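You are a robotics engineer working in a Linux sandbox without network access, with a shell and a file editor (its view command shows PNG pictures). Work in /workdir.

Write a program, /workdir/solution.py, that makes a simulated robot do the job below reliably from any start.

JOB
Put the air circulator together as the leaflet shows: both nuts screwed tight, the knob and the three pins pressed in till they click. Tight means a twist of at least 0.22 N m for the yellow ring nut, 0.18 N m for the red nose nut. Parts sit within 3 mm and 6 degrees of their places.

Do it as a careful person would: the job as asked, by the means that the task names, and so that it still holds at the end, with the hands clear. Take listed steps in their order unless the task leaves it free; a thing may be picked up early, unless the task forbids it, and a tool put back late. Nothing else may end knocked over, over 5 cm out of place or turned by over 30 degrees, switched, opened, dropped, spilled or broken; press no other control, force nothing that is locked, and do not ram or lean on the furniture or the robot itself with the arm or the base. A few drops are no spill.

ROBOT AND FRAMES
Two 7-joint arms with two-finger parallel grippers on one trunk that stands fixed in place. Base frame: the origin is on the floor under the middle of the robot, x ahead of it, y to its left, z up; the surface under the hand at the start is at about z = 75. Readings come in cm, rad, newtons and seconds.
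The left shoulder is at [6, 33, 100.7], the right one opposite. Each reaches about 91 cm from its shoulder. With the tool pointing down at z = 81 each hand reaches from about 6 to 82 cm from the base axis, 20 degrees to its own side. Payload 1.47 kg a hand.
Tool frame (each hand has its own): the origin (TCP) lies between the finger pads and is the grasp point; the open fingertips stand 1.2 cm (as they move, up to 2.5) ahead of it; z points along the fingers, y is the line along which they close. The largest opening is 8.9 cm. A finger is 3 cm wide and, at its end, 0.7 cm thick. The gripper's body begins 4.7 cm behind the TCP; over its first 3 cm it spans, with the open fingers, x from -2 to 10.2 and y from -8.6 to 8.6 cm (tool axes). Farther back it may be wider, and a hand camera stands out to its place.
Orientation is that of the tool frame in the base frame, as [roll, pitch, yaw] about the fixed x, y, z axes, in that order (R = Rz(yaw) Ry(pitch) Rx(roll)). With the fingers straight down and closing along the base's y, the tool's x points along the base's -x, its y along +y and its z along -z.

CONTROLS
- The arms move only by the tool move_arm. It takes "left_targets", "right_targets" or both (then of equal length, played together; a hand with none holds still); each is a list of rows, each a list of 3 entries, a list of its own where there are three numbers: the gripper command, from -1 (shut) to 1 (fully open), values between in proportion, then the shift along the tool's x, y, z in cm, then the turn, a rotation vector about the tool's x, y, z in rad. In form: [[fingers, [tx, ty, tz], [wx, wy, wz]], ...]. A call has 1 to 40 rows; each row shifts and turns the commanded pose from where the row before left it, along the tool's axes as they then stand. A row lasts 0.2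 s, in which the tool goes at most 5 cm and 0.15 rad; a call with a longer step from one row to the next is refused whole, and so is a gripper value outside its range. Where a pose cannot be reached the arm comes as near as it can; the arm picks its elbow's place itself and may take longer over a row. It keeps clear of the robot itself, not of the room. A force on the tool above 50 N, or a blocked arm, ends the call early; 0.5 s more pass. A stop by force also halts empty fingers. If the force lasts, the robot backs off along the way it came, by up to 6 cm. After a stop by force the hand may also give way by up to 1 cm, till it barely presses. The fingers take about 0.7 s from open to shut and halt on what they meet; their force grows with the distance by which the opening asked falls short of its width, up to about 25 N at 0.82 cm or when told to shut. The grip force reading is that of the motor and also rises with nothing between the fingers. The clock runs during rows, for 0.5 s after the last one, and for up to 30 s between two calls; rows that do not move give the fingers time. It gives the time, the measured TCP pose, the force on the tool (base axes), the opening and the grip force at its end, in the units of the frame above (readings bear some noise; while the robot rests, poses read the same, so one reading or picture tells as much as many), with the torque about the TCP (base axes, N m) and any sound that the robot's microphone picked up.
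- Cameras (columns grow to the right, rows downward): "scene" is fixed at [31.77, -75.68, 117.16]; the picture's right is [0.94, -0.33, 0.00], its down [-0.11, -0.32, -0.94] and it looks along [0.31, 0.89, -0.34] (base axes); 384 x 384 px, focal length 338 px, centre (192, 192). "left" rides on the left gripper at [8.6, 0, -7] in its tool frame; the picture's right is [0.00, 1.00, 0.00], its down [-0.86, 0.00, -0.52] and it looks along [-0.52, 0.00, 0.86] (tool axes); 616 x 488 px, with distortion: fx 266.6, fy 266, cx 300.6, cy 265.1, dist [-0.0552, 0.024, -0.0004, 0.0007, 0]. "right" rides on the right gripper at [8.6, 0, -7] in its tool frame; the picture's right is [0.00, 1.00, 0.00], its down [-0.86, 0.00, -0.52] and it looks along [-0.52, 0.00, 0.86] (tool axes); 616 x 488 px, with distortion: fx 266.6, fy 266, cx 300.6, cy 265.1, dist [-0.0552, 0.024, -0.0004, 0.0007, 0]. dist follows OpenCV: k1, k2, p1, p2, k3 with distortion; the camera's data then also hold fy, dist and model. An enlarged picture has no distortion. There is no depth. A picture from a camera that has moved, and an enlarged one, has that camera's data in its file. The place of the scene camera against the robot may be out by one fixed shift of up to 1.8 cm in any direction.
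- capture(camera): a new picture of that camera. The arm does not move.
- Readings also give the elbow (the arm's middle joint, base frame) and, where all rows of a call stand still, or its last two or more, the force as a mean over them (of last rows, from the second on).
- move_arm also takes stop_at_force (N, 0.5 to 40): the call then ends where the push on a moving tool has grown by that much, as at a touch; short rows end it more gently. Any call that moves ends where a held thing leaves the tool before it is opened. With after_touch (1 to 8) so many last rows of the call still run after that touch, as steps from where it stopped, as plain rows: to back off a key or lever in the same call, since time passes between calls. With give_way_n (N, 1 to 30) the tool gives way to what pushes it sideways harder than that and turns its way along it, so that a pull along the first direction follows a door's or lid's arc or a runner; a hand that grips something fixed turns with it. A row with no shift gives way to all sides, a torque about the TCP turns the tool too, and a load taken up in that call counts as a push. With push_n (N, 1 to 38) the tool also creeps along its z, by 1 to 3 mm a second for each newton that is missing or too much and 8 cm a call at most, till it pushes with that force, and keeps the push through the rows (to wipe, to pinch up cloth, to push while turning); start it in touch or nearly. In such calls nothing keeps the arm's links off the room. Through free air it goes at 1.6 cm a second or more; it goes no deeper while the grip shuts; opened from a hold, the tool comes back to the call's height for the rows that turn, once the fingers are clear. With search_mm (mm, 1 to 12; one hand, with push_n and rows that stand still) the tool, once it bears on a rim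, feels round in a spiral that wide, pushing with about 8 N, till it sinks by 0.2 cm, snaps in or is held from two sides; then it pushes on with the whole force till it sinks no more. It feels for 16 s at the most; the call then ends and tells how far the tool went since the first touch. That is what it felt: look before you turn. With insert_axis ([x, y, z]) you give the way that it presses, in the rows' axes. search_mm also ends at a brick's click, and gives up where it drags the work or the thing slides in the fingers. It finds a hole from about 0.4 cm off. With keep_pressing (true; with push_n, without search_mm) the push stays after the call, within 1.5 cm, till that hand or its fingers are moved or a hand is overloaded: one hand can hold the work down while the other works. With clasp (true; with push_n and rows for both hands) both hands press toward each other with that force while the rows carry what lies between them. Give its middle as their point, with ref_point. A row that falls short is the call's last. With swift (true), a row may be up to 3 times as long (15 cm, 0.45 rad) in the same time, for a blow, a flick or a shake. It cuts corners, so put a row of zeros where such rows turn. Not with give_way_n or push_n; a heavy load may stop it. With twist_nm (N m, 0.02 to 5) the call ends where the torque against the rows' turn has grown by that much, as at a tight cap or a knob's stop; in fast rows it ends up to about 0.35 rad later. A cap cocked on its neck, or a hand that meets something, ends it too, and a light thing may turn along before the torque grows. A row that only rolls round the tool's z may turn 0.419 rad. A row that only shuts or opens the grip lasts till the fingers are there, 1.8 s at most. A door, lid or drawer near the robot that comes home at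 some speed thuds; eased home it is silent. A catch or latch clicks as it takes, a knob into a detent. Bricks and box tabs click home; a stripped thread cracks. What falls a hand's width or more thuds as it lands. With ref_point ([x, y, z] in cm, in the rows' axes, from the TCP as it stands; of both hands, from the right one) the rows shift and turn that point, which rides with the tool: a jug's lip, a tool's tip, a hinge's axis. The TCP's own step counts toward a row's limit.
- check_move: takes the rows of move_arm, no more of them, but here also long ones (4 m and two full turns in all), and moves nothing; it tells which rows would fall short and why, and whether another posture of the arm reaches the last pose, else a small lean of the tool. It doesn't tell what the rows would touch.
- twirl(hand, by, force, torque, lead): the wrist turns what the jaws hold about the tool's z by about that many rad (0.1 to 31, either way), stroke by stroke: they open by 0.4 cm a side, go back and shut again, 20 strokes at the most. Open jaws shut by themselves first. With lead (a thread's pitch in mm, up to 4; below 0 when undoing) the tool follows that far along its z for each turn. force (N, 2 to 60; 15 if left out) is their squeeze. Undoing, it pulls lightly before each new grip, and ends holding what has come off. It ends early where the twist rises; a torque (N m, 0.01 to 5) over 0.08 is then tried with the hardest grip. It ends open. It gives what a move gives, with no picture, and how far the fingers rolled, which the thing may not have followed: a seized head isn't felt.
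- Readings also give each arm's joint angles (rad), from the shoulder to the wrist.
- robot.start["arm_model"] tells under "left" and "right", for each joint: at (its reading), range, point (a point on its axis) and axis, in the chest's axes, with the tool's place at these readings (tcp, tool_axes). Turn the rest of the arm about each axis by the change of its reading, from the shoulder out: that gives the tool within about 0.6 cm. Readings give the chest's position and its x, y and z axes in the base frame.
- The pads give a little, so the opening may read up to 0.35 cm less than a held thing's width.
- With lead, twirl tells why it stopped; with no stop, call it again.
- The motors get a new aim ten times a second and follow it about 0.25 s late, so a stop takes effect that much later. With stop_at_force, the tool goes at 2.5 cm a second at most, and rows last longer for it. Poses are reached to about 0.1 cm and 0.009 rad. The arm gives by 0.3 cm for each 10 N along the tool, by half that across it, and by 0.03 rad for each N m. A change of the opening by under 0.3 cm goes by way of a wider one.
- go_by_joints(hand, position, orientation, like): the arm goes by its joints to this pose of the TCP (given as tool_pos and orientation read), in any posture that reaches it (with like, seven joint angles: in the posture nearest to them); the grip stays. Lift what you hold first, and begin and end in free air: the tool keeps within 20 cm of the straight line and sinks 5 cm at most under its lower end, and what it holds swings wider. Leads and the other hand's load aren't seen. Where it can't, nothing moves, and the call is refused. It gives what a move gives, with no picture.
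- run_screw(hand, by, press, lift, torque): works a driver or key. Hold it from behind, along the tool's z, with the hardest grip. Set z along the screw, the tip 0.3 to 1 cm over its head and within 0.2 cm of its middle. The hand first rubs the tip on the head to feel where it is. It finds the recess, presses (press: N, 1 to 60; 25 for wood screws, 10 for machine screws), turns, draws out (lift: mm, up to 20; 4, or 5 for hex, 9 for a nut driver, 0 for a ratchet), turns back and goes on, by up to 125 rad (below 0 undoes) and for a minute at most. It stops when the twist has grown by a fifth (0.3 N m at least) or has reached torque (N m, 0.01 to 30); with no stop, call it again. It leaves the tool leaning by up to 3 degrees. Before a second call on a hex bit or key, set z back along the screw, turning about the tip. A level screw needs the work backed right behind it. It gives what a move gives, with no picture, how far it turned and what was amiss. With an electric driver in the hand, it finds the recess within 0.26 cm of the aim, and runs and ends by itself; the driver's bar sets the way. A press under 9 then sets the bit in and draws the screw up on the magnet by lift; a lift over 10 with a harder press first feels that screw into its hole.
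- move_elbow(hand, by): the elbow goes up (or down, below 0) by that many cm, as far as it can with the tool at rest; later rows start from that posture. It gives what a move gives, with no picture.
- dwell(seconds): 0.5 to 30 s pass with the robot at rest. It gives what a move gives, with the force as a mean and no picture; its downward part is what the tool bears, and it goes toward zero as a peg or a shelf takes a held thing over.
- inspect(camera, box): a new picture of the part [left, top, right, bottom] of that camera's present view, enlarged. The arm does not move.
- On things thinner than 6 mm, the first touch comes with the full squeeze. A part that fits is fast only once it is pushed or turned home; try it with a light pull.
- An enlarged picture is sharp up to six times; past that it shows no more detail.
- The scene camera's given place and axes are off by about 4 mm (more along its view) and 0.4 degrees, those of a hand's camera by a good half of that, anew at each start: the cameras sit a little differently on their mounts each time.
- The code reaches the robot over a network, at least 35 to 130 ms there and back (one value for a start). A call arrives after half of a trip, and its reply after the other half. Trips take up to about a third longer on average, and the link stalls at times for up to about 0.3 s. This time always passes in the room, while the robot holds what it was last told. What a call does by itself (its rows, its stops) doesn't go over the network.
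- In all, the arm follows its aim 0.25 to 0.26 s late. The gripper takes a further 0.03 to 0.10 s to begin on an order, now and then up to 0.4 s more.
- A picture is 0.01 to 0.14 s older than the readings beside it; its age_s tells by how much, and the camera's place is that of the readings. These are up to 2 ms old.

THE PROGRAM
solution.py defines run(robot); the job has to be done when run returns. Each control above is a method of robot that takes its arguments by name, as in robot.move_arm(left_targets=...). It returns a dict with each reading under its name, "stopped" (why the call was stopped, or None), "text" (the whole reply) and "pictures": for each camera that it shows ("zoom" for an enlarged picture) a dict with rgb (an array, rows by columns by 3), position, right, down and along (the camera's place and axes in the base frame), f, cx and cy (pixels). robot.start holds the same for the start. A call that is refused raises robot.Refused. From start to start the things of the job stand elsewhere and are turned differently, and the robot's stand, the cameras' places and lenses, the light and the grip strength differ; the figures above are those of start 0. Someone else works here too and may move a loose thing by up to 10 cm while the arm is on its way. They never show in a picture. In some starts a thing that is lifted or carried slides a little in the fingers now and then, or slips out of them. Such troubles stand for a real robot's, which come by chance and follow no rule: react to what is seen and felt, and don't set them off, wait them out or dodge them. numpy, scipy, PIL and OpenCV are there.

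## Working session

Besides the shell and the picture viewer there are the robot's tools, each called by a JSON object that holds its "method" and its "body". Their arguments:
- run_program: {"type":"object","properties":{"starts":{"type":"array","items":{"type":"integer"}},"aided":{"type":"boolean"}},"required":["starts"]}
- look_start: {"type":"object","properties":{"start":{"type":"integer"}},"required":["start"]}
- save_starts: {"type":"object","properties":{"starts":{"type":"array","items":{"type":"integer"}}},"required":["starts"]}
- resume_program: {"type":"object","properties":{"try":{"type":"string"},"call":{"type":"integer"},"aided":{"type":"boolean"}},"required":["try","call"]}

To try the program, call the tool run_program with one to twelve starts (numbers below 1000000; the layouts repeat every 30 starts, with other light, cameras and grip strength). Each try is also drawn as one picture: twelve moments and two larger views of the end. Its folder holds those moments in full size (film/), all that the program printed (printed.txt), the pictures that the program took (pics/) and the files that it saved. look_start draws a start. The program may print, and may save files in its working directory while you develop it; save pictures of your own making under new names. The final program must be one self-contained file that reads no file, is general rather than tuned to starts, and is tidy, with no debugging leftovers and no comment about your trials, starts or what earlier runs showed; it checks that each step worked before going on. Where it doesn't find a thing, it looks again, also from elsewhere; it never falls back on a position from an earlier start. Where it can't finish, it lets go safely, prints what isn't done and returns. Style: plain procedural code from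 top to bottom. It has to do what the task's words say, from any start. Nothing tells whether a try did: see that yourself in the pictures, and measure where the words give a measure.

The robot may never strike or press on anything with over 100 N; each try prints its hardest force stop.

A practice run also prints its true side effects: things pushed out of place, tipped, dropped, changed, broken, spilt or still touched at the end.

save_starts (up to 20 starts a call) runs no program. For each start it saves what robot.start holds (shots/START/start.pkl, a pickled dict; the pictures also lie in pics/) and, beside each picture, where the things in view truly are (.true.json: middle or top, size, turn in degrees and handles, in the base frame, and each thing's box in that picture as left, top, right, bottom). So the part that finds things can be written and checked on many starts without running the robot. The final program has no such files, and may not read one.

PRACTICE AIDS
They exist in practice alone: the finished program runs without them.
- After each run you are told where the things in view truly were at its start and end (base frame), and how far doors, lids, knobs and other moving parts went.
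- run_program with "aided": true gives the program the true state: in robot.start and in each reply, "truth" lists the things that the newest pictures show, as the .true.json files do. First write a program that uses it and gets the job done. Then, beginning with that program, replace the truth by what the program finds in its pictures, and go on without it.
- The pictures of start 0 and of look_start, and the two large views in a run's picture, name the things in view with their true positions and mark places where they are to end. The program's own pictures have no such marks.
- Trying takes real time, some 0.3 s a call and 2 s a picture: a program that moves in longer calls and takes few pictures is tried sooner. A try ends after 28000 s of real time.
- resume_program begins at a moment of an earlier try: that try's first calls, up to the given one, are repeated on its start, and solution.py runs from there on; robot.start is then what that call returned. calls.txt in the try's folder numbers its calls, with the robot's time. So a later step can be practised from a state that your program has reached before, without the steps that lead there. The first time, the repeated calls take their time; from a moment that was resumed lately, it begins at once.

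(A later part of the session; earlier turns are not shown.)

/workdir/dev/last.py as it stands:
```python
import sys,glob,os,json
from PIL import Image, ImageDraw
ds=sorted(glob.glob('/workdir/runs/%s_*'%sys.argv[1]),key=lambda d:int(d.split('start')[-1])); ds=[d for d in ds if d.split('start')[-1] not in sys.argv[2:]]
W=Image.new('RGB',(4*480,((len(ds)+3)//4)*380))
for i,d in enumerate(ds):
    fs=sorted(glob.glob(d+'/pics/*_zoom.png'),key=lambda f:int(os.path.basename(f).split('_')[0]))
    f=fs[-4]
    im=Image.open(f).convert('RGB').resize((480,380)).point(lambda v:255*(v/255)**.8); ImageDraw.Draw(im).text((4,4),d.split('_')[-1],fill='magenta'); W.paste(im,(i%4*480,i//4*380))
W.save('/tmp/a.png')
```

{"method": "run_program", "body": {"starts": [25,1000,1003,1006,1009,1012,1015,1018,1021,1024,1027], "aided": false}}

```text
start 25: the program ran to its end; ended at 860 s after 318 calls; force stops 0; side effects: none; picture: runs/042_start25/film.png
truly, at the start (base frame, cm): air circulator base middle [64.6, 16.0, 83.6], turned -90.0 degrees; white rear guard middle [72.5, 46.0, 78.2], turned -90.0 degrees; blue impeller middle [55.8, 35.0, 77.4], turned -90.0 degrees; black front guard middle [72.5, -14.0, 78.6], turned -90.0 degrees; grey speed knob middle [50.7, -10.6, 76.8], turned 1.0 degrees; yellow ring nut middle [46.7, 48.2, 76.6], turned -66.0 degrees; red nose nut middle [48.2, -3.1, 76.9], turned 92.0 degrees; orange push pin middle [48.2, 9.5, 77.2], turned -162.0 degrees; orange push pin middle [63.7, -35.9, 76.3], turned -157.0 degrees; orange push pin middle [59.2, -14.6, 77.2], turned -13.0 degrees
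truly, at the end (base frame, cm): air circulator base middle [64.6, 16.0, 83.6], turned -90.0 degrees; white rear guard middle [68.1, 15.9, 87.2], turned -90.0 degrees; blue impeller middle [67.4, 15.9, 88.6], turned -112.0 degrees; black front guard middle [68.1, 16.0, 91.8], turned -90.0 degrees; grey speed knob middle [54.8, 16.0, 78.8], turned -23.0 degrees; yellow ring nut middle [67.0, 16.0, 85.9], turned -111.0 degrees; red nose nut middle [67.0, 16.0, 91.1], turned 110.0 degrees; orange push pin middle [62.0, 24.7, 90.0], turned 173.0 degrees; orange push pin middle [62.0, 7.2, 90.0], turned -89.0 degrees; orange push pin middle [77.2, 15.9, 90.0], turned 13.0 degrees; base tier left door middle [59.1, 63.3, 87.1], turned to 0.0 degrees (shut 0.0, open 150.0); base tier front snap bead middle [70.0, 63.8, 96.7], slid to 0.0 (shut 0.0, open 0.4)
truly, parts that move: base tier left door turns from 0 (shut) to 150 (open) degrees: 0 at the start, 0 to 0 on the way, 0 at the end; base tier front snap bead slides from 0 (shut) to 4 (open) mm: 0 at the start, 0 to 0 on the way, 0 at the end; base tier door frame turns from 0 (shut) to 90 (open) degrees: 90 at the start, 90 to 90 on the way, 90 at the end; base tier right door turns from 0 (shut) to 150 (open) degrees: 0 at the start, 0 to 0 on the way, 0 at the end; base tier left side panel turns from 0 (shut) to 90 (open) degrees: 90 at the start, 90 to 90 on the way, 90 at the end
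The air circulator is assembled.

start 1000: the program ran to its end; ended at 900 s after 314 calls; force stops 0; side effects: none; picture: runs/042_start1000/film.png
truly, at the start (base frame, cm): air circulator base middle [59.2, -0.5, 83.6], turned -90.0 degrees; white rear guard middle [68.0, 32.7, 78.2], turned 84.0 degrees; blue impeller middle [46.9, 19.1, 77.4], turned -171.0 degrees; black front guard middle [63.5, -38.0, 78.6], turned -164.0 degrees; grey speed knob middle [45.2, -37.6, 76.8], turned 12.0 degrees; yellow ring nut middle [47.1, 38.4, 76.6], turned -175.0 degrees; red nose nut middle [40.4, -38.2, 76.9], turned -105.0 degrees; orange push pin middle [43.6, -16.8, 77.2], turned 85.0 degrees; orange push pin middle [44.8, -28.6, 77.2], turned -23.0 degrees; orange push pin middle [40.3, -12.8, 77.2], turned 76.0 degrees; green work board middle [58.6, -0.5, 76.0], turned -90.0 degrees
truly, at the end (base frame, cm): air circulator base middle [59.2, -0.5, 83.6], turned -90.0 degrees; white rear guard middle [61.1, 0.4, 87.2], turned 31.0 degrees; blue impeller middle [61.6, -0.8, 88.6], turned 174.0 degrees; black front guard middle [62.6, -0.5, 91.8], turned -89.0 degrees; grey speed knob middle [49.4, -0.6, 78.8], turned 71.0 degrees; yellow ring nut middle [61.6, -0.5, 85.9], turned -158.0 degrees; red nose nut middle [61.6, -0.5, 91.1], turned -72.0 degrees; orange push pin middle [56.7, -9.3, 90.0], turned 111.0 degrees; orange push pin middle [56.5, 8.2, 90.0], turned 59.0 degrees; base tier left snap bead middle [43.0, 66.9, 96.7], slid to 0.0 (shut 0.0, open 0.4); base tier left door middle [55.7, 46.9, 87.1], turned to 0.0 degrees (shut 0.0, open 150.0); base tier front snap bead middle [66.6, 47.2, 96.7], slid to 0.0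 (shut 0.0, open 0.4); base tier left side panel middle [42.9, 66.9, 87.2], turned to 90.0 degrees (shut 0.0, open 90.0); base tier door frame middle [66.6, 47.0, 84.6], turned to 90.0 degrees (shut 0.0, open 90.0)
truly, parts that move: base tier left door turns from 0 (shut) to 150 (open) degrees: 0 at the start, 0 to 0 on the way, 0 at the end; base tier left side panel turns from 0 (shut) to 90 (open) degrees: 90 at the start, 90 to 90 on the way, 90 at the end; base tier door frame turns from 0 (shut) to 90 (open) degrees: 90 at the start, 90 to 90 on the way, 90 at the end; base tier right door turns from 0 (shut) to 150 (open) degrees: 0 at the start, 0 to 0 on the way, 0 at the end; base tier front snap bead slides from 0 (shut) to 4 (open) mm: 0 at the start, 0 to 0 on the way, 0 at the end; base tier left snap bead slides from 0 (shut) to 4 (open) mm: 0 at the start, 0 to 0 on the way, 0 at the end
The air circulator is assembled.

start 1003: the program ran to its end; ended at 900 s after 326 calls; force stops 0; side effects: none; picture: runs/042_start1003/film.png
truly, at the start (base frame, cm): air circulator base middle [64.2, 4.5, 83.6], turned -90.0 degrees; white rear guard middle [72.2, 34.5, 78.2], turned -90.0 degrees; blue impeller middle [55.4, 23.5, 77.4], turned -90.0 degrees; black front guard middle [74.6, -33.5, 78.6], turned -32.0 degrees; grey speed knob middle [49.8, -17.6, 76.8], turned -15.0 degrees; yellow ring nut middle [46.2, 42.5, 76.6], turned 58.0 degrees; red nose nut middle [46.2, -31.0, 76.9], turned 42.0 degrees; orange push pin middle [50.0, -10.2, 77.2], turned -178.0 degrees; orange push pin middle [49.6, -37.1, 77.2], turned 150.0 degrees; orange push pin middle [46.2, -8.9, 77.2], turned -60.0 degrees; green work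 board middle [63.6, 4.5, 76.0], turned -90.0 degrees
truly, at the end (base frame, cm): air circulator base middle [64.2, 4.5, 83.6], turned -90.0 degrees; white rear guard middle [67.7, 4.5, 87.2], turned -90.0 degrees; blue impeller middle [66.9, 4.5, 88.6], turned -99.0 degrees; black front guard middle [66.2, 5.4, 91.8], turned 30.0 degrees; grey speed knob middle [54.4, 4.5, 78.8], turned 53.0 degrees; yellow ring nut middle [66.6, 4.5, 85.9], turned -8.0 degrees; red nose nut middle [66.6, 4.5, 91.1], turned 54.0 degrees; orange push pin middle [61.6, -4.3, 90.0], turned -168.0 degrees; orange push pin middle [61.6, 13.2, 90.0], turned -88.0 degrees; base tier left door middle [61.0, 52.8, 87.1], turned to 0.0 degrees (shut 0.0, open 150.0); base tier left snap bead middle [48.2, 72.7, 96.7], slid to 0.0 (shut 0.0, open 0.4); base tier left side panel middle [48.1, 72.7, 87.2], turned to 90.0 degrees (shut 0.0, open 90.0); base tier front snap bead middle [71.9, 53.3, 96.7], slid to 0.0 (shut 0.0, open 0.4); base tier door frame middle [71.9, 53.1, 84.6], turned to 90.0 degrees (shut 0.0, open 90.0)
truly, parts that move: base tier left door turns from 0 (shut) to 150 (open) degrees: 0 at the start, 0 to 0 on the way, 0 at the end; base tier left side panel turns from 0 (shut) to 90 (open) degrees: 90 at the start, 90 to 90 on the way, 90 at the end; base tier door frame turns from 0 (shut) to 90 (open) degrees: 90 at the start, 90 to 90 on the way, 90 at the end; base tier right door turns from 0 (shut) to 150 (open) degrees: 0 at the start, 0 to 0 on the way, 0 at the end; base tier front snap bead slides from 0 (shut) to 4 (open) mm: 0 at the start, 0 to 0 on the way, 0 at the end; base tier left snap bead slides from 0 (shut) to 4 (open) mm: 0 at the start,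 0 to 0 on the way, 0 at the end
The air circulator is assembled.

start 1006: the program ran to its end; ended at 926 s after 355 calls; force stops 0; side effects: none; picture: runs/042_start1006/film.png
truly, at the start (base frame, cm): air circulator base middle [64.0, -8.2, 83.6], turned -90.0 degrees; white rear guard middle [71.7, 21.8, 78.2], turned -90.0 degrees; blue impeller middle [55.1, 10.7, 77.4], turned -90.0 degrees; black front guard middle [69.7, -47.1, 78.6], turned 180.0 degrees; grey speed knob middle [44.4, -48.1, 76.8], turned 61.0 degrees; yellow ring nut middle [56.8, 24.3, 76.6], turned -75.0 degrees; red nose nut middle [50.1, -47.6, 76.9], turned 69.0 degrees; orange push pin middle [45.4, -37.5, 77.2], turned 89.0 degrees; orange push pin middle [46.9, -25.2, 77.2], turned 92.0 degrees; orange push pin middle [61.6, -23.6, 77.2], turned -57.0 degrees; green work board middle [63.4, -8.2, 76.0], turned -90.0 degrees
truly, at the end (base frame, cm): air circulator base middle [64.0, -8.2, 83.6], turned -90.0 degrees; white rear guard middle [67.5, -8.2, 87.2], turned -90.0 degrees; blue impeller middle [66.6, -8.4, 88.6], turned -124.0 degrees; black front guard middle [67.5, -8.1, 91.8], turned -90.0 degrees; grey speed knob middle [54.2, -8.3, 78.8], turned 108.0 degrees; yellow ring nut middle [66.4, -8.2, 85.9], turned -169.0 degrees; red nose nut middle [66.4, -8.2, 91.1], turned 72.0 degrees; orange push pin middle [76.6, -8.1, 90.0], turned 114.0 degrees; orange push pin middle [61.3, 0.5, 90.0], turned -146.0 degrees; orange push pin middle [61.4, -17.0, 90.0], turned -124.0 degrees; base tier left snap bead middle [47.8, 58.9, 96.7], slid to 0.0 (shut 0.0, open 0.4); base tier left side panel middle [47.7, 58.9, 87.2], turned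 to 90.0 degrees (shut 0.0, open 90.0); base tier left door middle [60.5, 38.9, 87.1], turned to 0.0 degrees (shut 0.0, open 150.0); base tier front snap bead middle [71.4, 39.3, 96.7], slid to 0.0 (shut 0.0, open 0.4); base tier door frame middle [71.4, 39.1, 84.6], turned to 90.0 degrees (shut 0.0, open 90.0)
truly, parts that move: base tier left side panel turns from 0 (shut) to 90 (open) degrees: 90 at the start, 90 to 90 on the way, 90 at the end; base tier left door turns from 0 (shut) to 150 (open) degrees: 0 at the start, 0 to 0 on the way, 0 at the end; base tier front snap bead slides from 0 (shut) to 4 (open) mm: 0 at the start, 0 to 0 on the way, 0 at the end; base tier door frame turns from 0 (shut) to 90 (open) degrees: 90 at the start, 90 to 90 on the way, 90 at the end; base tier right door turns from 0 (shut) to 150 (open) degrees: 0 at the start, 0 to 0 on the way, 0 at the end; base tier left snap bead slides from 0 (shut) to 4 (open) mm: 0 at the start, 0 to 0 on the way, 0 at the end
The air circulator is assembled.

start 1009: the program ran to its end; ended at 936 s after 336 calls; force stops 0; side effects: none; picture: runs/042_start1009/film.png
truly, at the start (base frame, cm): air circulator base middle [59.6, 1.0, 83.6], turned -90.0 degrees; white rear guard middle [67.5, 31.0, 78.2], turned -90.0 degrees; blue impeller middle [50.8, 20.0, 77.4], turned -90.0 degrees; black front guard middle [74.7, -31.7, 78.6], turned 179.0 degrees; grey speed knob middle [43.8, -36.5, 76.8], turned 170.0 degrees; yellow ring nut middle [41.0, 41.4, 76.6], turned -10.0 degrees; red nose nut middle [41.5, -8.8, 76.9], turned 81.0 degrees; orange push pin middle [48.4, -21.7, 77.2], turned 133.0 degrees; orange push pin middle [44.9, -25.2, 77.2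], turned 31.0 degrees; orange push pin middle [53.9, -26.1, 77.2], turned -5.0 degrees; green work board middle [59.0, 1.0, 76.0], turned -90.0 degrees; base tier left door middle [53.9, 48.8, 87.1], turned to 0.0 degrees (shut 0.0, open 150.0); base tier front snap bead middle [64.8, 48.7, 96.7], slid to 0.0 (shut 0.0, open 0.4)
truly, at the end (base frame, cm): air circulator base middle [59.6, 1.0, 83.6], turned -90.0 degrees; white rear guard middle [61.5, 0.1, 87.2], turned 150.0 degrees; blue impeller middle [62.3, 0.9, 88.6], turned -111.0 degrees; black front guard middle [61.5, 0.0, 91.8], turned 150.0 degrees; grey speed knob middle [49.8, 1.0, 78.8], turned -144.0 degrees; yellow ring nut middle [62.0, 1.0, 85.9], turned 26.0 degrees; red nose nut middle [62.0, 1.0, 91.1], turned 76.0 degrees; orange push pin middle [57.0, 9.7, 90.0], turned 154.0 degrees; orange push pin middle [72.2, 0.9, 90.0], turned 72.0 degrees; orange push pin middle [57.0, -7.8, 90.0], turned 48.0 degrees; base tier left door middle [53.9, 48.8, 87.1], turned to 0.0 degrees (shut 0.0, open 150.0); base tier left snap bead middle [42.1, 69.3, 96.7], slid to 0.0 (shut 0.0, open 0.4); base tier front snap bead middle [64.8, 48.7, 96.7], slid to 0.0 (shut 0.0, open 0.4); base tier left side panel middle [41.9, 69.3, 87.2], turned to 90.0 degrees (shut 0.0, open 90.0); base tier door frame middle [64.8, 48.5, 84.6], turned to 90.0 degrees (shut 0.0, open 90.0)
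truly, parts that move: base tier left door turns from 0 (shut) to 150 (open) degrees: 0 at the start, 0 to 0 on the way, 0 at the end; base tier front snap bead slides from 0 (shut) to 4 (open) mm: 0 at the start, 0 to 0 on the way, 0 at the end; base tier left side panel turns from 0 (shut) to 90 (open) degrees: 90 at the start, 90 to 90 on the way, 90 at the end; base tier door frame turns from 0 (shut) to 90 (open) degrees: 90 at the start, 90 to 90 on the way, 90 at the end; base tier right door turns from 0 (shut) to 150 (open) degrees: 0 at the start, 0 to 0 on the way, 0 at the end; base tier left snap bead slides from 0 (shut) to 4 (open) mm: 0 at the start, 0 to 0 on the way, 0 at the end
The air circulator is assembled.

start 1012: the program ran to its end; ended at 1016 s after 366 calls; force stops 0; side effects: none; picture: runs/042_start1012/film.png
truly, at the start (base frame, cm): air circulator base middle [68.5, 4.7, 83.6], turned -90.0 degrees; white rear guard middle [76.4, 34.7, 78.2], turned -90.0 degrees; blue impeller middle [59.7, 23.7, 77.4], turned -90.0 degrees; black front guard middle [74.4, -20.4, 78.6], turned 3.0 degrees; grey speed knob middle [50.1, -35.3, 76.8], turned -162.0 degrees; yellow ring nut middle [55.7, 44.6, 76.6], turned -53.0 degrees; red nose nut middle [57.2, -17.2, 76.9], turned -41.0 degrees; orange push pin middle [49.7, 5.0, 77.2], turned -2.0 degrees; orange push pin middle [48.9, -14.3, 77.2], turned -12.0 degrees; orange push pin middle [48.2, -19.1, 77.2], turned -135.0 degrees
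truly, at the end (base frame, cm): air circulator base middle [65.2, 4.5, 83.6], turned -90.0 degrees; white rear guard middle [68.6, 4.5, 87.2], turned -90.0 degrees; blue impeller middle [67.8, 4.5, 88.6], turned -99.0 degrees; black front guard middle [67.1, 5.4, 91.8], turned 30.0 degrees; grey speed knob middle [55.4, 4.6, 78.8], turned -117.0 degrees; yellow ring nut middle [67.6, 4.5, 85.9], turned -141.0 degrees; red nose nut middle [67.6, 4.5, 91.1], turned -15.0 degrees; orange push pin middle [62.6, 13.2, 90.0], turned -86.0 degrees; orange push pin middle [62.5, -4.3, 90.0], turned 102.0 degrees; orange push pin middle [77.7, 4.4, 90.0], turned -73.0 degrees; base tier left snap bead middle [52.5, 71.6, 96.7], slid to 0.0 (shut 0.0, open 0.4); base tier left door middle [64.9, 51.5, 87.1], turned to 0.0 degrees (shut 0.0, open 150.0); base tier left side panel middle [52.4, 71.6, 87.2], turned to 90.0 degrees (shut 0.0, open 90.0); base tier front snap bead middle [75.9, 51.8, 96.7], slid to 0.0 (shut 0.0, open 0.4)
truly, parts that move: base tier left door turns from 0 (shut) to 150 (open) degrees: 0 at the start, 0 to 0 on the way, 0 at the end; base tier left side panel turns from 0 (shut) to 90 (open) degrees: 90 at the start, 90 to 90 on the way, 90 at the end; base tier front snap bead slides from 0 (shut) to 4 (open) mm: 0 at the start, 0 to 0 on the way, 0 at the end; base tier door frame turns from 0 (shut) to 90 (open) degrees: 90 at the start, 90 to 90 on the way, 90 at the end; base tier left snap bead slides from 0 (shut) to 4 (open) mm: 0 at the start, 0 to 0 on the way, 0 at the end; base tier right door turns from 0 (shut) to 150 (open) degrees: 0 at the start, 0 to 0 on the way, 0 at the end
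The air circulator is assembled.

start 1015: the program ran to its end; ended at 989 s after 410 calls; force stops 0; side effects: none; picture: runs/042_start1015/film.png
truly, at the start (base frame, cm): air circulator base middle [64.6, 16.0, 83.6], turned -90.0 degrees; white rear guard middle [72.5, 46.0, 78.2], turned -90.0 degrees; blue impeller middle [55.8, 35.0, 77.4], turned -90.0 degrees; black front guard middle [72.5, -14.0, 78.6], turned -90.0 degrees; grey speed knob middle [50.7, -10.6, 76.8], turned 1.0 degrees; yellow ring nut middle [46.7, 48.2, 76.6], turned -66.0 degrees; red nose nut middle [48.2, -3.1, 76.9], turned 92.0 degrees; orange push pin middle [48.2, 9.5, 77.2], turned -162.0 degrees; orange push pin middle [63.7, -35.9, 76.3], turned -157.0 degrees; orange push pin middle [59.2, -14.6, 77.2], turned -13.0 degrees
truly, at the end (base frame, cm): air circulator base middle [64.7, 16.0, 83.6], turned -90.0 degrees; white rear guard middle [68.1, 16.0, 87.2], turned -90.0 degrees; blue impeller middle [67.3, 15.9, 88.6], turned -126.0 degrees; black front guard middle [68.1, 16.0, 91.8], turned -90.0 degrees; grey speed knob middle [54.9, 16.0, 78.8], turned -26.0 degrees; yellow ring nut middle [67.1, 16.0, 85.9], turned -108.0 degrees; red nose nut middle [67.1, 16.0, 91.1], turned 112.0 degrees; orange push pin middle [62.1, 24.8, 90.0], turned -176.0 degrees; orange push pin middle [62.0, 7.3, 90.0], turned 137.0 degrees; orange push pin middle [77.2, 16.0, 90.0], turned 15.0 degrees; base tier left door middle [59.1, 63.3, 87.1], turned to 0.0 degrees (shut 0.0, open 150.0)
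truly, parts that move: base tier left door turns from 0 (shut) to 150 (open) degrees: 0 at the start, 0 to 0 on the way, 0 at the end; base tier front snap bead slides from 0 (shut) to 4 (open) mm: 0 at the start, 0 to 0 on the way, 0 at the end; base tier door frame turns from 0 (shut) to 90 (open) degrees: 90 at the start, 90 to 90 on the way, 90 at the end; base tier right door turns from 0 (shut) to 150 (open) degrees: 0 at the start, 0 to 0 on the way, 0 at the end; base tier left side panel turns from 0 (shut) to 90 (open) degrees: 90 at the start, 90 to 90 on the way, 90 at the end
The air circulator is assembled.

start 1018: the program ran to its end; ended at 860 s after 310 calls; force stops 0; side effects: none; picture: runs/042_start1018/film.png
truly, at the start (base frame, cm): air circulator base middle [67.0, -7.3, 83.6], turned 101.0 degrees; white rear guard middle [72.5, 31.0, 78.2], turned -90.0 degrees; blue impeller middle [51.5, 23.6, 77.4], turned 86.0 degrees; black front guard middle [72.1, -34.8, 78.6], turned -116.0 degrees; grey speed knob middle [44.5, -13.9, 76.8], turned 79.0 degrees; yellow ring nut middle [54.3, 41.3, 76.6], turned 120.0 degrees; red nose nut middle [50.0, -24.8, 76.9], turned -91.0 degrees; orange push pin middle [49.6, -31.7, 77.2], turned -146.0 degrees; orange push pin middle [45.9, -28.6, 77.2], turned -43.0 degrees; orange push pin middle [44.9, -21.9, 77.2], turned -24.0 degrees; green work board middle [64.0, 1.0, 76.0], turned -90.0 degrees
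truly, at the end (base frame, cm): air circulator base middle [66.9, -7.3, 83.6], turned 101.0 degrees; white rear guard middle [65.2, -8.5, 87.2], turned -139.0 degrees; blue impeller middle [64.3, -7.6, 88.6], turned 59.0 degrees; black front guard middle [65.2, -8.6, 91.8], turned -139.0 degrees; grey speed knob middle [76.5, -5.4, 78.8], turned 96.0 degrees; yellow ring nut middle [64.5, -7.7, 85.9], turned 21.0 degrees; red nose nut middle [64.5, -7.7, 91.1], turned -45.0 degrees; orange push pin middle [67.9, 1.8, 90.0], turned -78.0 degrees; orange push pin middle [71.1, -15.4, 90.0], turned -53.0 degrees; orange push pin middle [54.6, -9.6, 90.0], turned -27.0 degrees; base tier left snap bead middle [46.2, 68.8, 96.7], slid to 0.0 (shut 0.0, open 0.4); base tier left door middle [58.6, 48.7, 87.1], turned to 0.0 degrees (shut 0.0, open 150.0); base tier left side panel middle [46.0, 68.8, 87.2], turned to 90.0 degrees (shut 0.0, open 90.0); base tier front snap bead middle [69.5, 48.9, 96.7], slid to 0.0 (shut 0.0, open 0.4); base tier door frame middle [69.5, 48.7, 84.6], turned to 90.0 degrees (shut 0.0, open 90.0)
truly, parts that move: base tier left door turns from 0 (shut) to 150 (open) degrees: 0 at the start, 0 to 0 on the way, 0 at the end; base tier left side panel turns from 0 (shut) to 90 (open) degrees: 90 at the start, 90 to 90 on the way, 90 at the end; base tier door frame turns from 0 (shut) to 90 (open) degrees: 90 at the start, 90 to 90 on the way, 90 at the end; base tier right door turns from 0 (shut) to 150 (open) degrees: 0 at the start, 0 to 0 on the way, 0 at the end; base tier front snap bead slides from 0 (shut) to 4 (open) mm: 0 at the start, 0 to 0 on the way, 0 at the end; base tier left snap bead slides from 0 (shut) to 4 (open)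 mm: 0 at the start, 0 to 0 on the way, 0 at the end
The air circulator is assembled.

start 1021: the program ran to its end; ended at 894 s after 317 calls; force stops 0; side effects: none; picture: runs/042_start1021/film.png
truly, at the start (base frame, cm): air circulator base middle [64.6, 6.0, 83.6], turned -90.0 degrees; white rear guard middle [72.5, 36.0, 78.2], turned -90.0 degrees; blue impeller middle [55.8, 25.0, 77.4], turned -90.0 degrees; black front guard middle [69.2, -23.2, 78.6], turned -86.0 degrees; grey speed knob middle [49.6, -35.7, 76.8], turned 95.0 degrees; yellow ring nut middle [45.4, 39.2, 76.6], turned -124.0 degrees; red nose nut middle [61.6, -39.3, 76.4], turned 169.0 degrees; orange push pin middle [63.0, -7.9, 77.2], turned -137.0 degrees; orange push pin middle [50.0, -5.0, 77.2], turned 79.0 degrees; orange push pin middle [49.0, -9.3, 77.2], turned -54.0 degrees; green work board middle [64.0, 6.0, 76.0], turned -90.0 degrees
truly, at the end (base frame, cm): air circulator base middle [64.6, 6.0, 83.6], turned -90.0 degrees; white rear guard middle [68.1, 6.1, 87.2], turned -90.0 degrees; blue impeller middle [67.3, 6.0, 88.6], turned -111.0 degrees; black front guard middle [68.1, 6.1, 91.8], turned -90.0 degrees; grey speed knob middle [54.8, 6.0, 78.8], turned 106.0 degrees; yellow ring nut middle [67.0, 6.0, 85.9], turned -151.0 degrees; red nose nut middle [67.0, 6.0, 91.1], turned -86.0 degrees; orange push pin middle [62.0, -2.6, 90.0], turned -98.0 degrees; orange push pin middle [62.0, 14.9, 90.0], turned 96.0 degrees; orange push pin middle [77.1, 6.0, 90.0], turned -4.0 degrees; base tier left door middle [59.4, 53.1, 87.1], turned to 0.0 degrees (shut 0.0, open 150.0); base tier left snap bead middle [47.1, 73.3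, 96.7], slid to 0.0 (shut 0.0, open 0.4); base tier front snap bead middle [70.3, 53.3, 96.7], slid to 0.0 (shut 0.0, open 0.4); base tier left side panel middle [47.0, 73.3, 87.2], turned to 90.0 degrees (shut 0.0, open 90.0); base tier door frame middle [70.3, 53.1, 84.6], turned to 90.0 degrees (shut 0.0, open 90.0)
truly, parts that move: base tier left door turns from 0 (shut) to 150 (open) degrees: 0 at the start, 0 to 0 on the way, 0 at the end; base tier left side panel turns from 0 (shut) to 90 (open) degrees: 90 at the start, 90 to 90 on the way, 90 at the end; base tier door frame turns from 0 (shut) to 90 (open) degrees: 90 at the start, 90 to 90 on the way, 90 at the end; base tier right door turns from 0 (shut) to 150 (open) degrees: 0 at the start, 0 to 0 on the way, 0 at the end; base tier front snap bead slides from 0 (shut) to 4 (open) mm: 0 at the start, 0 to 0 on the way, 0 at the end; base tier left snap bead slides from 0 (shut) to 4 (open) mm: 0 at the start, 0 to 0 on the way, 0 at the end
The air circulator is assembled.

start 1024: the program ran to its end; ended at 987 s after 370 calls; force stops 0; side effects: none; picture: runs/042_start1024/film.png
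truly, at the start (base frame, cm): air circulator base middle [69.6, 11.0, 83.6], turned -90.0 degrees; white rear guard middle [77.5, 41.0, 78.2], turned -90.0 degrees; blue impeller middle [60.8, 30.0, 77.4], turned -90.0 degrees; black front guard middle [80.2, -27.1, 78.6], turned 150.0 degrees; grey speed knob middle [54.0, -18.1, 76.8], turned 45.0 degrees; yellow ring nut middle [58.1, 50.7, 76.6], turned -78.0 degrees; red nose nut middle [50.8, -2.6, 76.9], turned 84.0 degrees; orange push pin middle [62.2, -34.0, 76.3], turned 66.0 degrees; orange push pin middle [62.6, -20.8, 77.2], turned -25.0 degrees; orange push pin middle [51.3, -8.4, 77.2], turned -110.0 degrees; green work board middle [69.0, 11.0, 76.0], turned -90.0 degrees
truly, at the end (base frame, cm): air circulator base middle [67.6, 11.1, 83.6], turned -90.0 degrees; white rear guard middle [71.0, 11.1, 87.2], turned -91.0 degrees; blue impeller middle [70.3, 11.1, 88.6], turned -110.0 degrees; black front guard middle [69.4, 10.3, 91.8], turned 149.0 degrees; grey speed knob middle [57.8, 11.2, 78.8], turned 19.0 degrees; yellow ring nut middle [70.0, 11.1, 85.9], turned -120.0 degrees; red nose nut middle [70.0, 11.1, 91.1], turned 108.0 degrees; orange push pin middle [64.8, 2.5, 90.0], turned 107.0 degrees; orange push pin middle [65.1, 20.0, 90.0], turned -128.0 degrees; base tier left door middle [63.6, 58.7, 87.1], turned to 0.0 degrees (shut 0.0, open 150.0); base tier front snap bead middle [74.5, 58.9, 96.7], slid to 0.0 (shut 0.0, open 0.4); base tier left side panel middle [51.0, 78.8, 87.2], turned to 90.0 degrees (shut 0.0, open 90.0)
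truly, parts that move: base tier left door turns from 0 (shut) to 150 (open) degrees: 0 at the start, 0 to 0 on the way, 0 at the end; base tier left side panel turns from 0 (shut) to 90 (open) degrees: 90 at the start, 90 to 90 on the way, 90 at the end; base tier door frame turns from 0 (shut) to 90 (open) degrees: 90 at the start, 90 to 90 on the way, 90 at the end; base tier front snap bead slides from 0 (shut) to 4 (open) mm: 0 at the start, 0 to 0 on the way, 0 at the end; base tier right door turns from 0 (shut) to 150 (open) degrees: 0 at the start, 0 to 0 on the way, 0 at the end
The air circulator is assembled.

start 1027: the program ran to its end; ended at 935 s after 362 calls; force stops 0; side effects: none; picture: runs/042_start1027/film.png
truly, at the start (base frame, cm): air circulator base middle [64.1, 6.8, 83.6], turned -90.0 degrees; white rear guard middle [72.2, 36.7, 78.2], turned -90.0 degrees; blue impeller middle [55.4, 25.9, 77.4], turned -90.0 degrees; black front guard middle [71.8, -26.9, 78.6], turned -171.0 degrees; grey speed knob middle [46.0, -25.5, 76.8], turned -167.0 degrees; yellow ring nut middle [55.0, 37.9, 76.6], turned -36.0 degrees; red nose nut middle [63.9, -8.3, 76.9], turned 62.0 degrees; orange push pin middle [49.2, 0.9, 77.2], turned 4.0 degrees; orange push pin middle [53.3, -11.7, 77.2], turned 101.0 degrees; orange push pin middle [56.9, -18.5, 77.2], turned -120.0 degrees; green work board middle [63.5, 6.8, 76.0], turned -90.0 degrees
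truly, at the end (base frame, cm): air circulator base middle [64.1, 6.8, 83.6], turned -90.0 degrees; white rear guard middle [67.5, 6.7, 87.2], turned -90.0 degrees; blue impeller middle [66.8, 6.7, 88.6], turned -114.0 degrees; black front guard middle [67.6, 6.8, 91.8], turned -91.0 degrees; grey speed knob middle [54.3, 6.9, 78.8], turned -124.0 degrees; yellow ring nut middle [66.5, 6.8, 85.9], turned -139.0 degrees; red nose nut middle [66.5, 6.8, 91.1], turned 49.0 degrees; orange push pin middle [61.5, 15.5, 90.0], turned -138.0 degrees; orange push pin middle [61.4, -2.0, 90.0], turned 64.0 degrees; base tier left door middle [58.6, 53.7, 87.1], turned to 0.0 degrees (shut 0.0, open 150.0); base tier left snap bead middle [46.2, 73.8, 96.7], slid to 0.0 (shut 0.0, open 0.4); base tier front snap bead middle [69.5, 53.9, 96.7], slid to 0.0 (shut 0.0, open 0.4); base tier left side panel middle [46.0, 73.8, 87.2], turned to 90.0 degrees (shut 0.0, open 90.0); base tier door frame middle [69.5, 53.7, 84.6], turned to 90.0 degrees (shut 0.0, open 90.0)
truly, parts that move: base tier left door turns from 0 (shut) to 150 (open) degrees: 0 at the start, 0 to 0 on the way, 0 at the end; base tier front snap bead slides from 0 (shut) to 4 (open) mm: 0 at the start, 0 to 0 on the way, 0 at the end; base tier left side panel turns from 0 (shut) to 90 (open) degrees: 90 at the start, 90 to 90 on the way, 90 at the end; base tier door frame turns from 0 (shut) to 90 (open) degrees: 90 at the start, 90 to 90 on the way, 90 at the end; base tier right door turns from 0 (shut) to 150 (open) degrees: 0 at the start, 0 to 0 on the way, 0 at the end; base tier left snap bead slides from 0 (shut) to 4 (open) mm: 0 at the start, 0 to 0 on the way, 0 at the end
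The air circulator is assembled.
```

```bash
cd /workdir; md5sum solution.py dev/main.py; python3 dev/last.py 042; for d in runs/042_* runs/040_start2[0-46-9]; do echo $d $(awk '{print $4}' $d/calls.txt | sort | uniq -c | awk '{printf "%s=%s ",$2,$1}') "| captures at:" $(awk '$4=="capture" && $1>14 {if($1!=p+1) printf "%d ",$1; p=$1}' $d/calls.txt); done
```

```text
52442335fdaaa5501e70687979eeaa03  solution.py
52442335fdaaa5501e70687979eeaa03  dev/main.py
runs/042_start1000 capture=24 check_move=9 go_by_joints=11 inspect=73 move_arm=191 twirl=6 | captures at: 21 48 76 122 155 195 222 255 287
runs/042_start1003 capture=24 check_move=9 go_by_joints=11 inspect=73 move_arm=203 twirl=6 | captures at: 20 52 83 130 162 201 229 265 298
runs/042_start1006 capture=24 check_move=10 go_by_joints=7 inspect=82 move_arm=226 twirl=6 | captures at: 21 50 123 168 198 238 262 290 324
runs/042_start1009 capture=26 check_move=10 go_by_joints=14 inspect=76 move_arm=204 twirl=6 | captures at: 20 49 82 129 161 174 216 243 275 305
runs/042_start1012 capture=26 check_move=10 go_by_joints=12 inspect=80 move_arm=232 twirl=6 | captures at: 20 60 112 155 190 234 263 293 306 337
runs/042_start1015 capture=28 check_move=30 go_by_joints=11 inspect=84 move_arm=244 twirl=6 | captures at: 20 54 92 136 147 176 224 257 286 317 376
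runs/042_start1018 capture=24 check_move=9 go_by_joints=7 inspect=73 move_arm=191 twirl=6 | captures at: 20 48 81 127 155 195 221 249 279
runs/042_start1021 capture=24 check_move=9 go_by_joints=9 inspect=73 move_arm=196 twirl=6 | captures at: 20 53 86 126 152 194 223 253 283
runs/042_start1024 capture=26 check_move=11 go_by_joints=14 inspect=78 move_arm=235 twirl=6 | captures at: 21 62 99 140 152 186 228 259 296 333
runs/042_start1027 capture=26 check_move=10 go_by_joints=12 inspect=76 move_arm=232 twirl=6 | captures at: 20 59 71 106 153 182 231 262 293 327
runs/042_start25 capture=24 check_move=9 go_by_joints=9 inspect=73 move_arm=197 twirl=6 | captures at: 20 50 81 121 152 197 227 256 287
runs/040_start20 capture=26 check_move=11 go_by_joints=15 inspect=89 move_arm=271 twirl=6 | captures at: 21 64 140 169 213 241 283 313 350 386
runs/040_start21 capture=24 check_move=9 go_by_joints=11 inspect=73 move_arm=211 twirl=6 | captures at: 20 49 81 122 153 199 232 265 299
runs/040_start22 capture=28 check_move=12 go_by_joints=14 inspect=92 move_arm=260 twirl=6 | captures at: 20 61 72 137 167 209 240 285 317 346 380
runs/040_start23 capture=24 check_move=9 go_by_joints=14 inspect=75 move_arm=193 twirl=6 | captures at: 21 59 93 135 164 205 234 267 293
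runs/040_start24 capture=26 check_move=10 go_by_joints=13 inspect=76 move_arm=219 twirl=6 | captures at: 20 36 66 100 142 176 226 256 289 319
runs/040_start26 capture=26 check_move=10 go_by_joints=13 inspect=80 move_arm=234 twirl=6 | captures at: 20 65 76 126 169 198 243 273 306 339
runs/040_start27 capture=24 check_move=9 go_by_joints=17 inspect=75 move_arm=210 twirl=6 | captures at: 20 60 95 141 169 211 240 271 306
runs/040_start28 capture=30 check_move=13 go_by_joints=7 inspect=87 move_arm=235 twirl=6 | captures at: 20 48 76 117 129 165 209 240 271 301 325 348
runs/040_start29 capture=26 check_move=10 go_by_joints=14 inspect=78 move_arm=214 twirl=6 | captures at: 20 57 92 104 142 176 216 247 283 315
```

View /tmp/a.png

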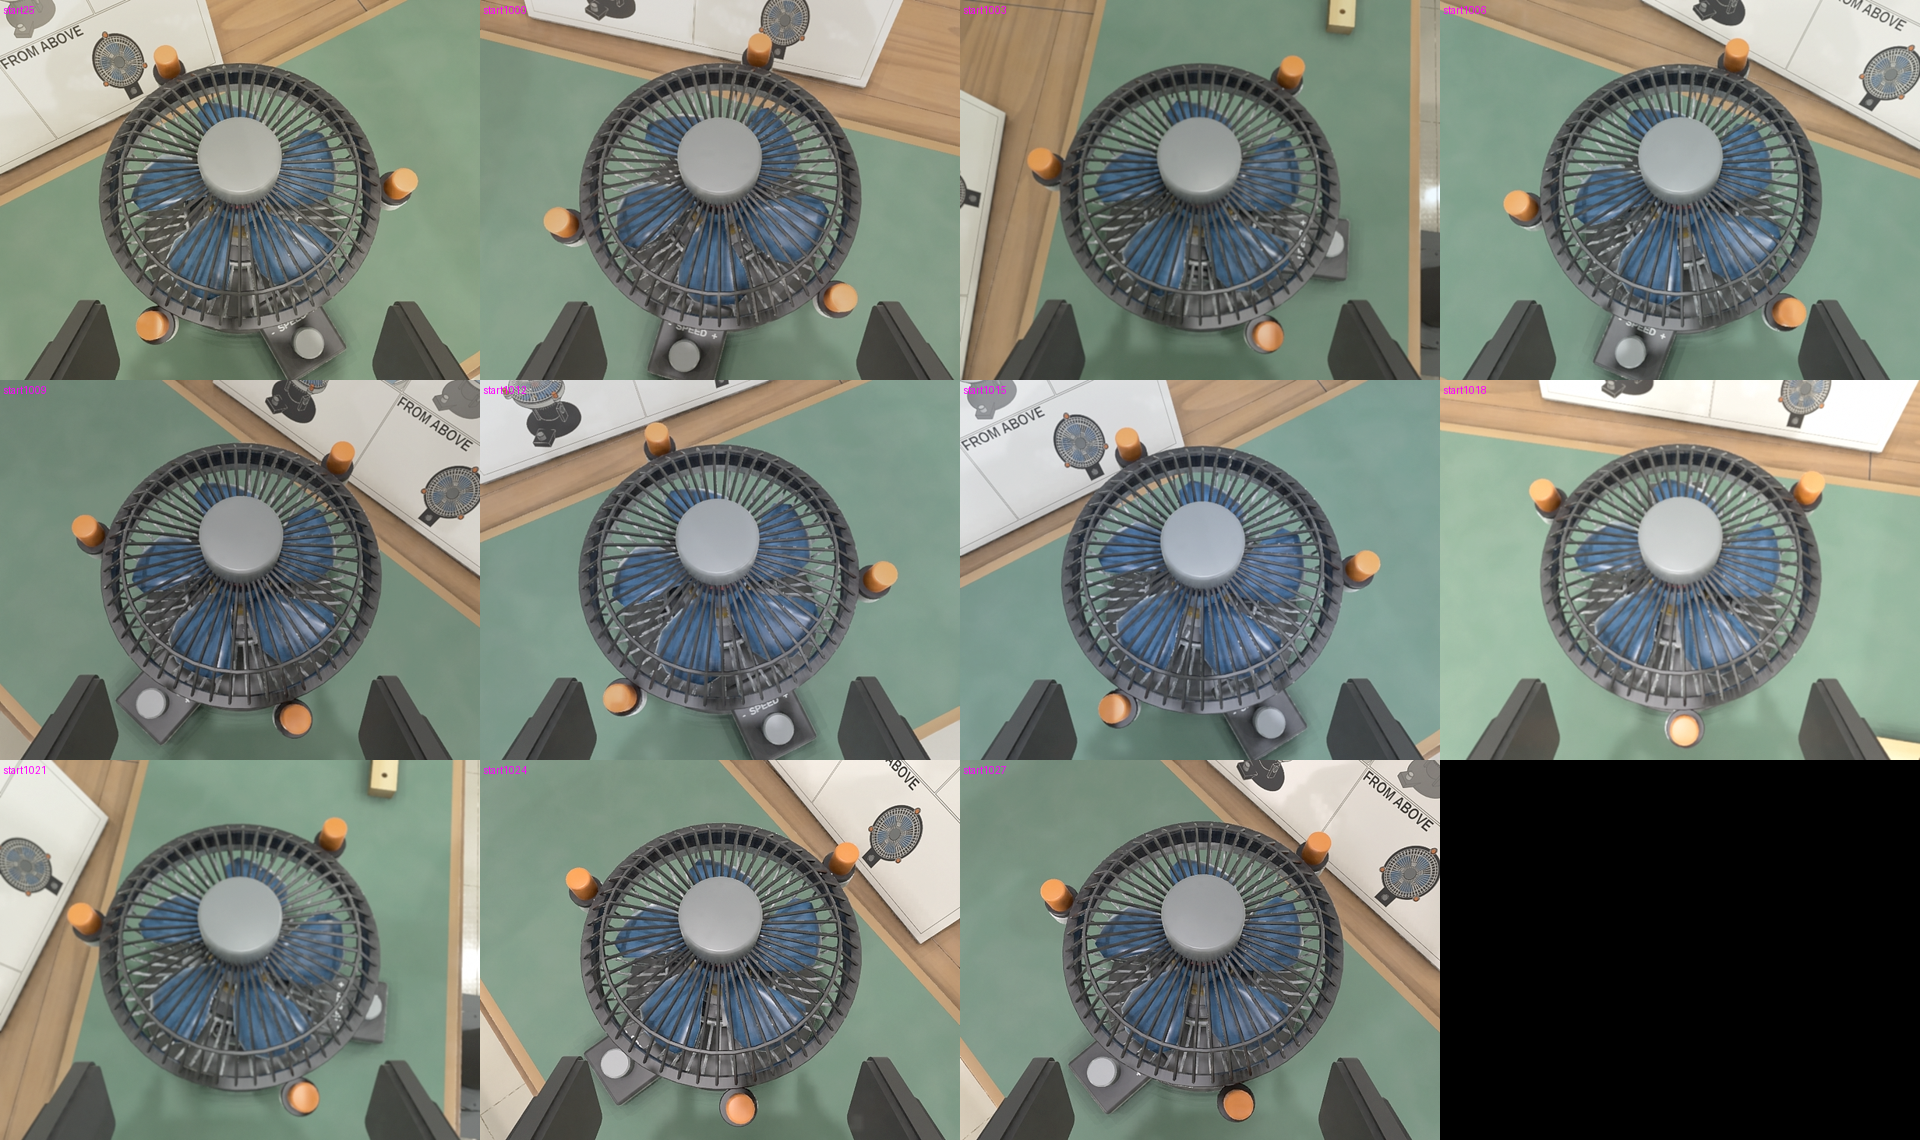

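```bash
cd /workdir; md5sum solution.py dev/main_041.py; ls; ls -d */ | head -80; find . -maxdepth 3 -type d -name '*1009*' | head
```

```text
52442335fdaaa5501e70687979eeaa03  solution.py
52442335fdaaa5501e70687979eeaa03  dev/main_041.py
dev
pics
runs
shots
solution.py
start0
tr.py
dev/
pics/
runs/
shots/
start0/
./runs/042_start1009
```

```bash
cd /workdir; ls runs | grep '^042'; ls runs/042_start1009; ls runs/042_start1009/pics | wc -l; cat runs/042_start1009/printed.txt | head -40; sed -n 145,185p runs/042_start1009/calls.txt | cut -c1-220
```

```text
042_start1000
042_start1003
042_start1006
042_start1009
042_start1012
042_start1015
042_start1018
042_start1021
042_start1024
042_start1027
042_start25
calls.txt
film
film.png
pics
printed.txt
solution.py
210
The air circulator is assembled.
145 409.3 s move_arm
146 410.0 s move_arm
147 410.8 s move_arm
148 412.1 s move_arm
149 413.6 s move_arm
150 420.4 s move_arm
151 421.4 s move_arm
152 425.1 s move_arm
153 430.1 s move_arm
154 430.1 s inspect
155 430.2 s inspect
156 437.8 s move_arm
157 437.8 s inspect
158 437.9 s inspect
159 441.9 s move_arm
160 443.5 s go_by_joints
161 443.6 s capture
162 443.6 s capture
163 448.0 s move_arm
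164 448.0 s inspect
165 452.4 s move_arm
166 452.4 s inspect
167 456.8 s move_arm
168 458.3 s go_by_joints
169 458.4 s check_move
170 463.9 s move_arm
171 463.9 s inspect
172 468.9 s move_arm
173 470.1 s move_arm
174 470.1 s capture
175 470.2 s capture
176 475.0 s move_arm
177 475.0 s inspect
178 479.2 s move_arm
179 479.2 s inspect
180 483.8 s move_arm
181 485.4 s go_by_joints
182 485.5 s check_move
183 490.4 s move_arm
184 490.5 s inspect
185 491.3 s move_arm
```

```bash
cd /workdir; wc -l solution.py; grep -n '^def ' solution.py
```

```text
1540 solution.py
103:def unit(v):
107:def turn(v):
112:def yawed(angle):
116:def rotvec(R):
120:def wrap(angle):
124:def tilt(R):
128:def heading(R):
132:def leaning(azimuth, lean):
137:def carry(pose, point):
141:def compose(a, b):
145:def inverse(pose):
149:def raised(pose, by):
153:def cell(points):
160:def line(a, b, count):
165:def circle(radius, z, count, x=0, y=0):
170:def ear_circles(radius, z, count):
174:def mouth(outer, inner):
178:def lathe(*profile):
227:def call(control, **arguments):
238:def reading(hand, name):
242:def tool(hand):
246:def station(hand, x, y, z, azimuth, lean):
250:def bearing(hand, points):
255:def span(hand, points):
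259:def nearest_hand(point):
263:def stretch(hand, pose):
270:def swing_and_roll(hand, pose):
278:def fingertip(width):
283:def knuckle(width):
287:def gripper(width, stroke=0):
299:def arm(hand, poses, balls):
312:def fan_tubes(base):
319:def obstacles(points, ducking=False):
334:def clearance(hand, poses, balls, ducking=False):
346:def awkwardness(hand, poses, balls, lift=0, ducking=False):
363:def play(hand, steps, **options):
368:def set_fingers(hand, width):
372:def work_fingers(hand, width):
377:def holds(hand, width):
381:def glide(hand, poses, step=4., **options):
399:def feel(hand, shift, force):
405:def settle(hand, goal, point=ZERO, within=0.05):
416:def route(hand, goal, balls, start=None):
438:def reachable(hand, goals, balls):
449:def travel(hand, goal, load=()):
462:def take_rest_posture(hand):
471:def park(*hands):
484:def make_way(hand):
490:def tones(rgb):
495:def sample(image, pixels):
500:def project(view, points):
505:def cover(mask, view, points):
509:def remount(view):
515:def make_view(hand, picture):
536:def wide_view(hand):
540:def close_view(hand, point, radius):
552:def viewpoints(hand, point, distance):
569:def look_from_two_sides(point, distance, *balls):
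588:def silhouette(points, view, count):
598:def outline(model, pose, view):
615:def scan_edges(view, edges, pivot, reach):
639:def best_step(slopes, strength, gone):
652:def fit(name, pose, views, spread, reach):
682:def best_fit(name, middles, rotations, views, spread, reach):
687:def camera_of(view):
693:def board_tone(views):
703:def calibrate(hand, views):
719:def paint(view):
729:def flatten(view, images, height):
736:def chart(views, height):
742:def disc(outer, inner=-1):
748:def around(layer, outer, inner=-1):
752:def opened(mask, radius):
756:def closed(mask, radius):
760:def distance_from(mask):
764:def boxed(mask, count):
773:def peaks(score, apart, count):
784:def chart_room(views):
803:def chart_base(views):
813:def chart_parts(views):
841:def locate(name, views, heights):
857:def survey(stations):
873:def fitted(name):
877:def view_fan(bare, *balls):
884:def track_fan(views):
902:def look_at_fan(*balls):
913:def levelled(name, pose):
930:def right_way_round(name, pose, score, views):
941:def fit_guard(name, middle, views, R=UPRIGHT):
951:def fit_round_part(name, middle, views):
965:def find_aslant(name, middle, views):
981:def measure_part(name, middle):
989:def places_on_board(name, near, attempt, stations):
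999:def is_fitted(name, middle):
1005:def places_on_fan(name):
1013:def places_to_look(name, near, attempt):
1020:def find_part(name, near, attempt):
1032:def seat_of(name, ear):
1046:def room_at(points, overhang=0):
1052:def free_spot(name):
1063:def grip_at(corner, lean, width):
1069:def spun(grips, costs):
1074:def fitting_grips(name):
1098:def carrying_grips(name):
1107:def grip_cost(hand, poses, balls, lift):
1112:def plan_moves(name, pose, goals, grips, costs):
1136:def plan_move(name, pose, goals, grips, costs):
1157:def pinch_opening(name):
1161:def plan_pinches(name, pose):
1188:def load_of(name, held):
1193:def measure_in_hand(hand, name, held):
1212:def sight_collar(hand, held):
1222:def pick_up(hand, name, pose, grip):
1249:def let_go(hand, width, away):
1254:def press(hand, force, search):
1260:def bring_over(hand, name, held, seat, hover):
1267:def height_over(hand, held, seat):
1271:def insert(hand, name, held, seat):
1296:def set_down(hand, name, held, spot):
1315:def draw_clear(name, pose):
1343:def move_aside(name, pose):
1360:def tighten(name, seat):
1388:def draw_fan_nearer():
1425:def inspect_seat(name, ear, firm):
1452:def take_to_seat(name, ear, pose):
1475:def fit_part(name, ear):
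1504:def get_bearings():
1521:def run(robot):
```

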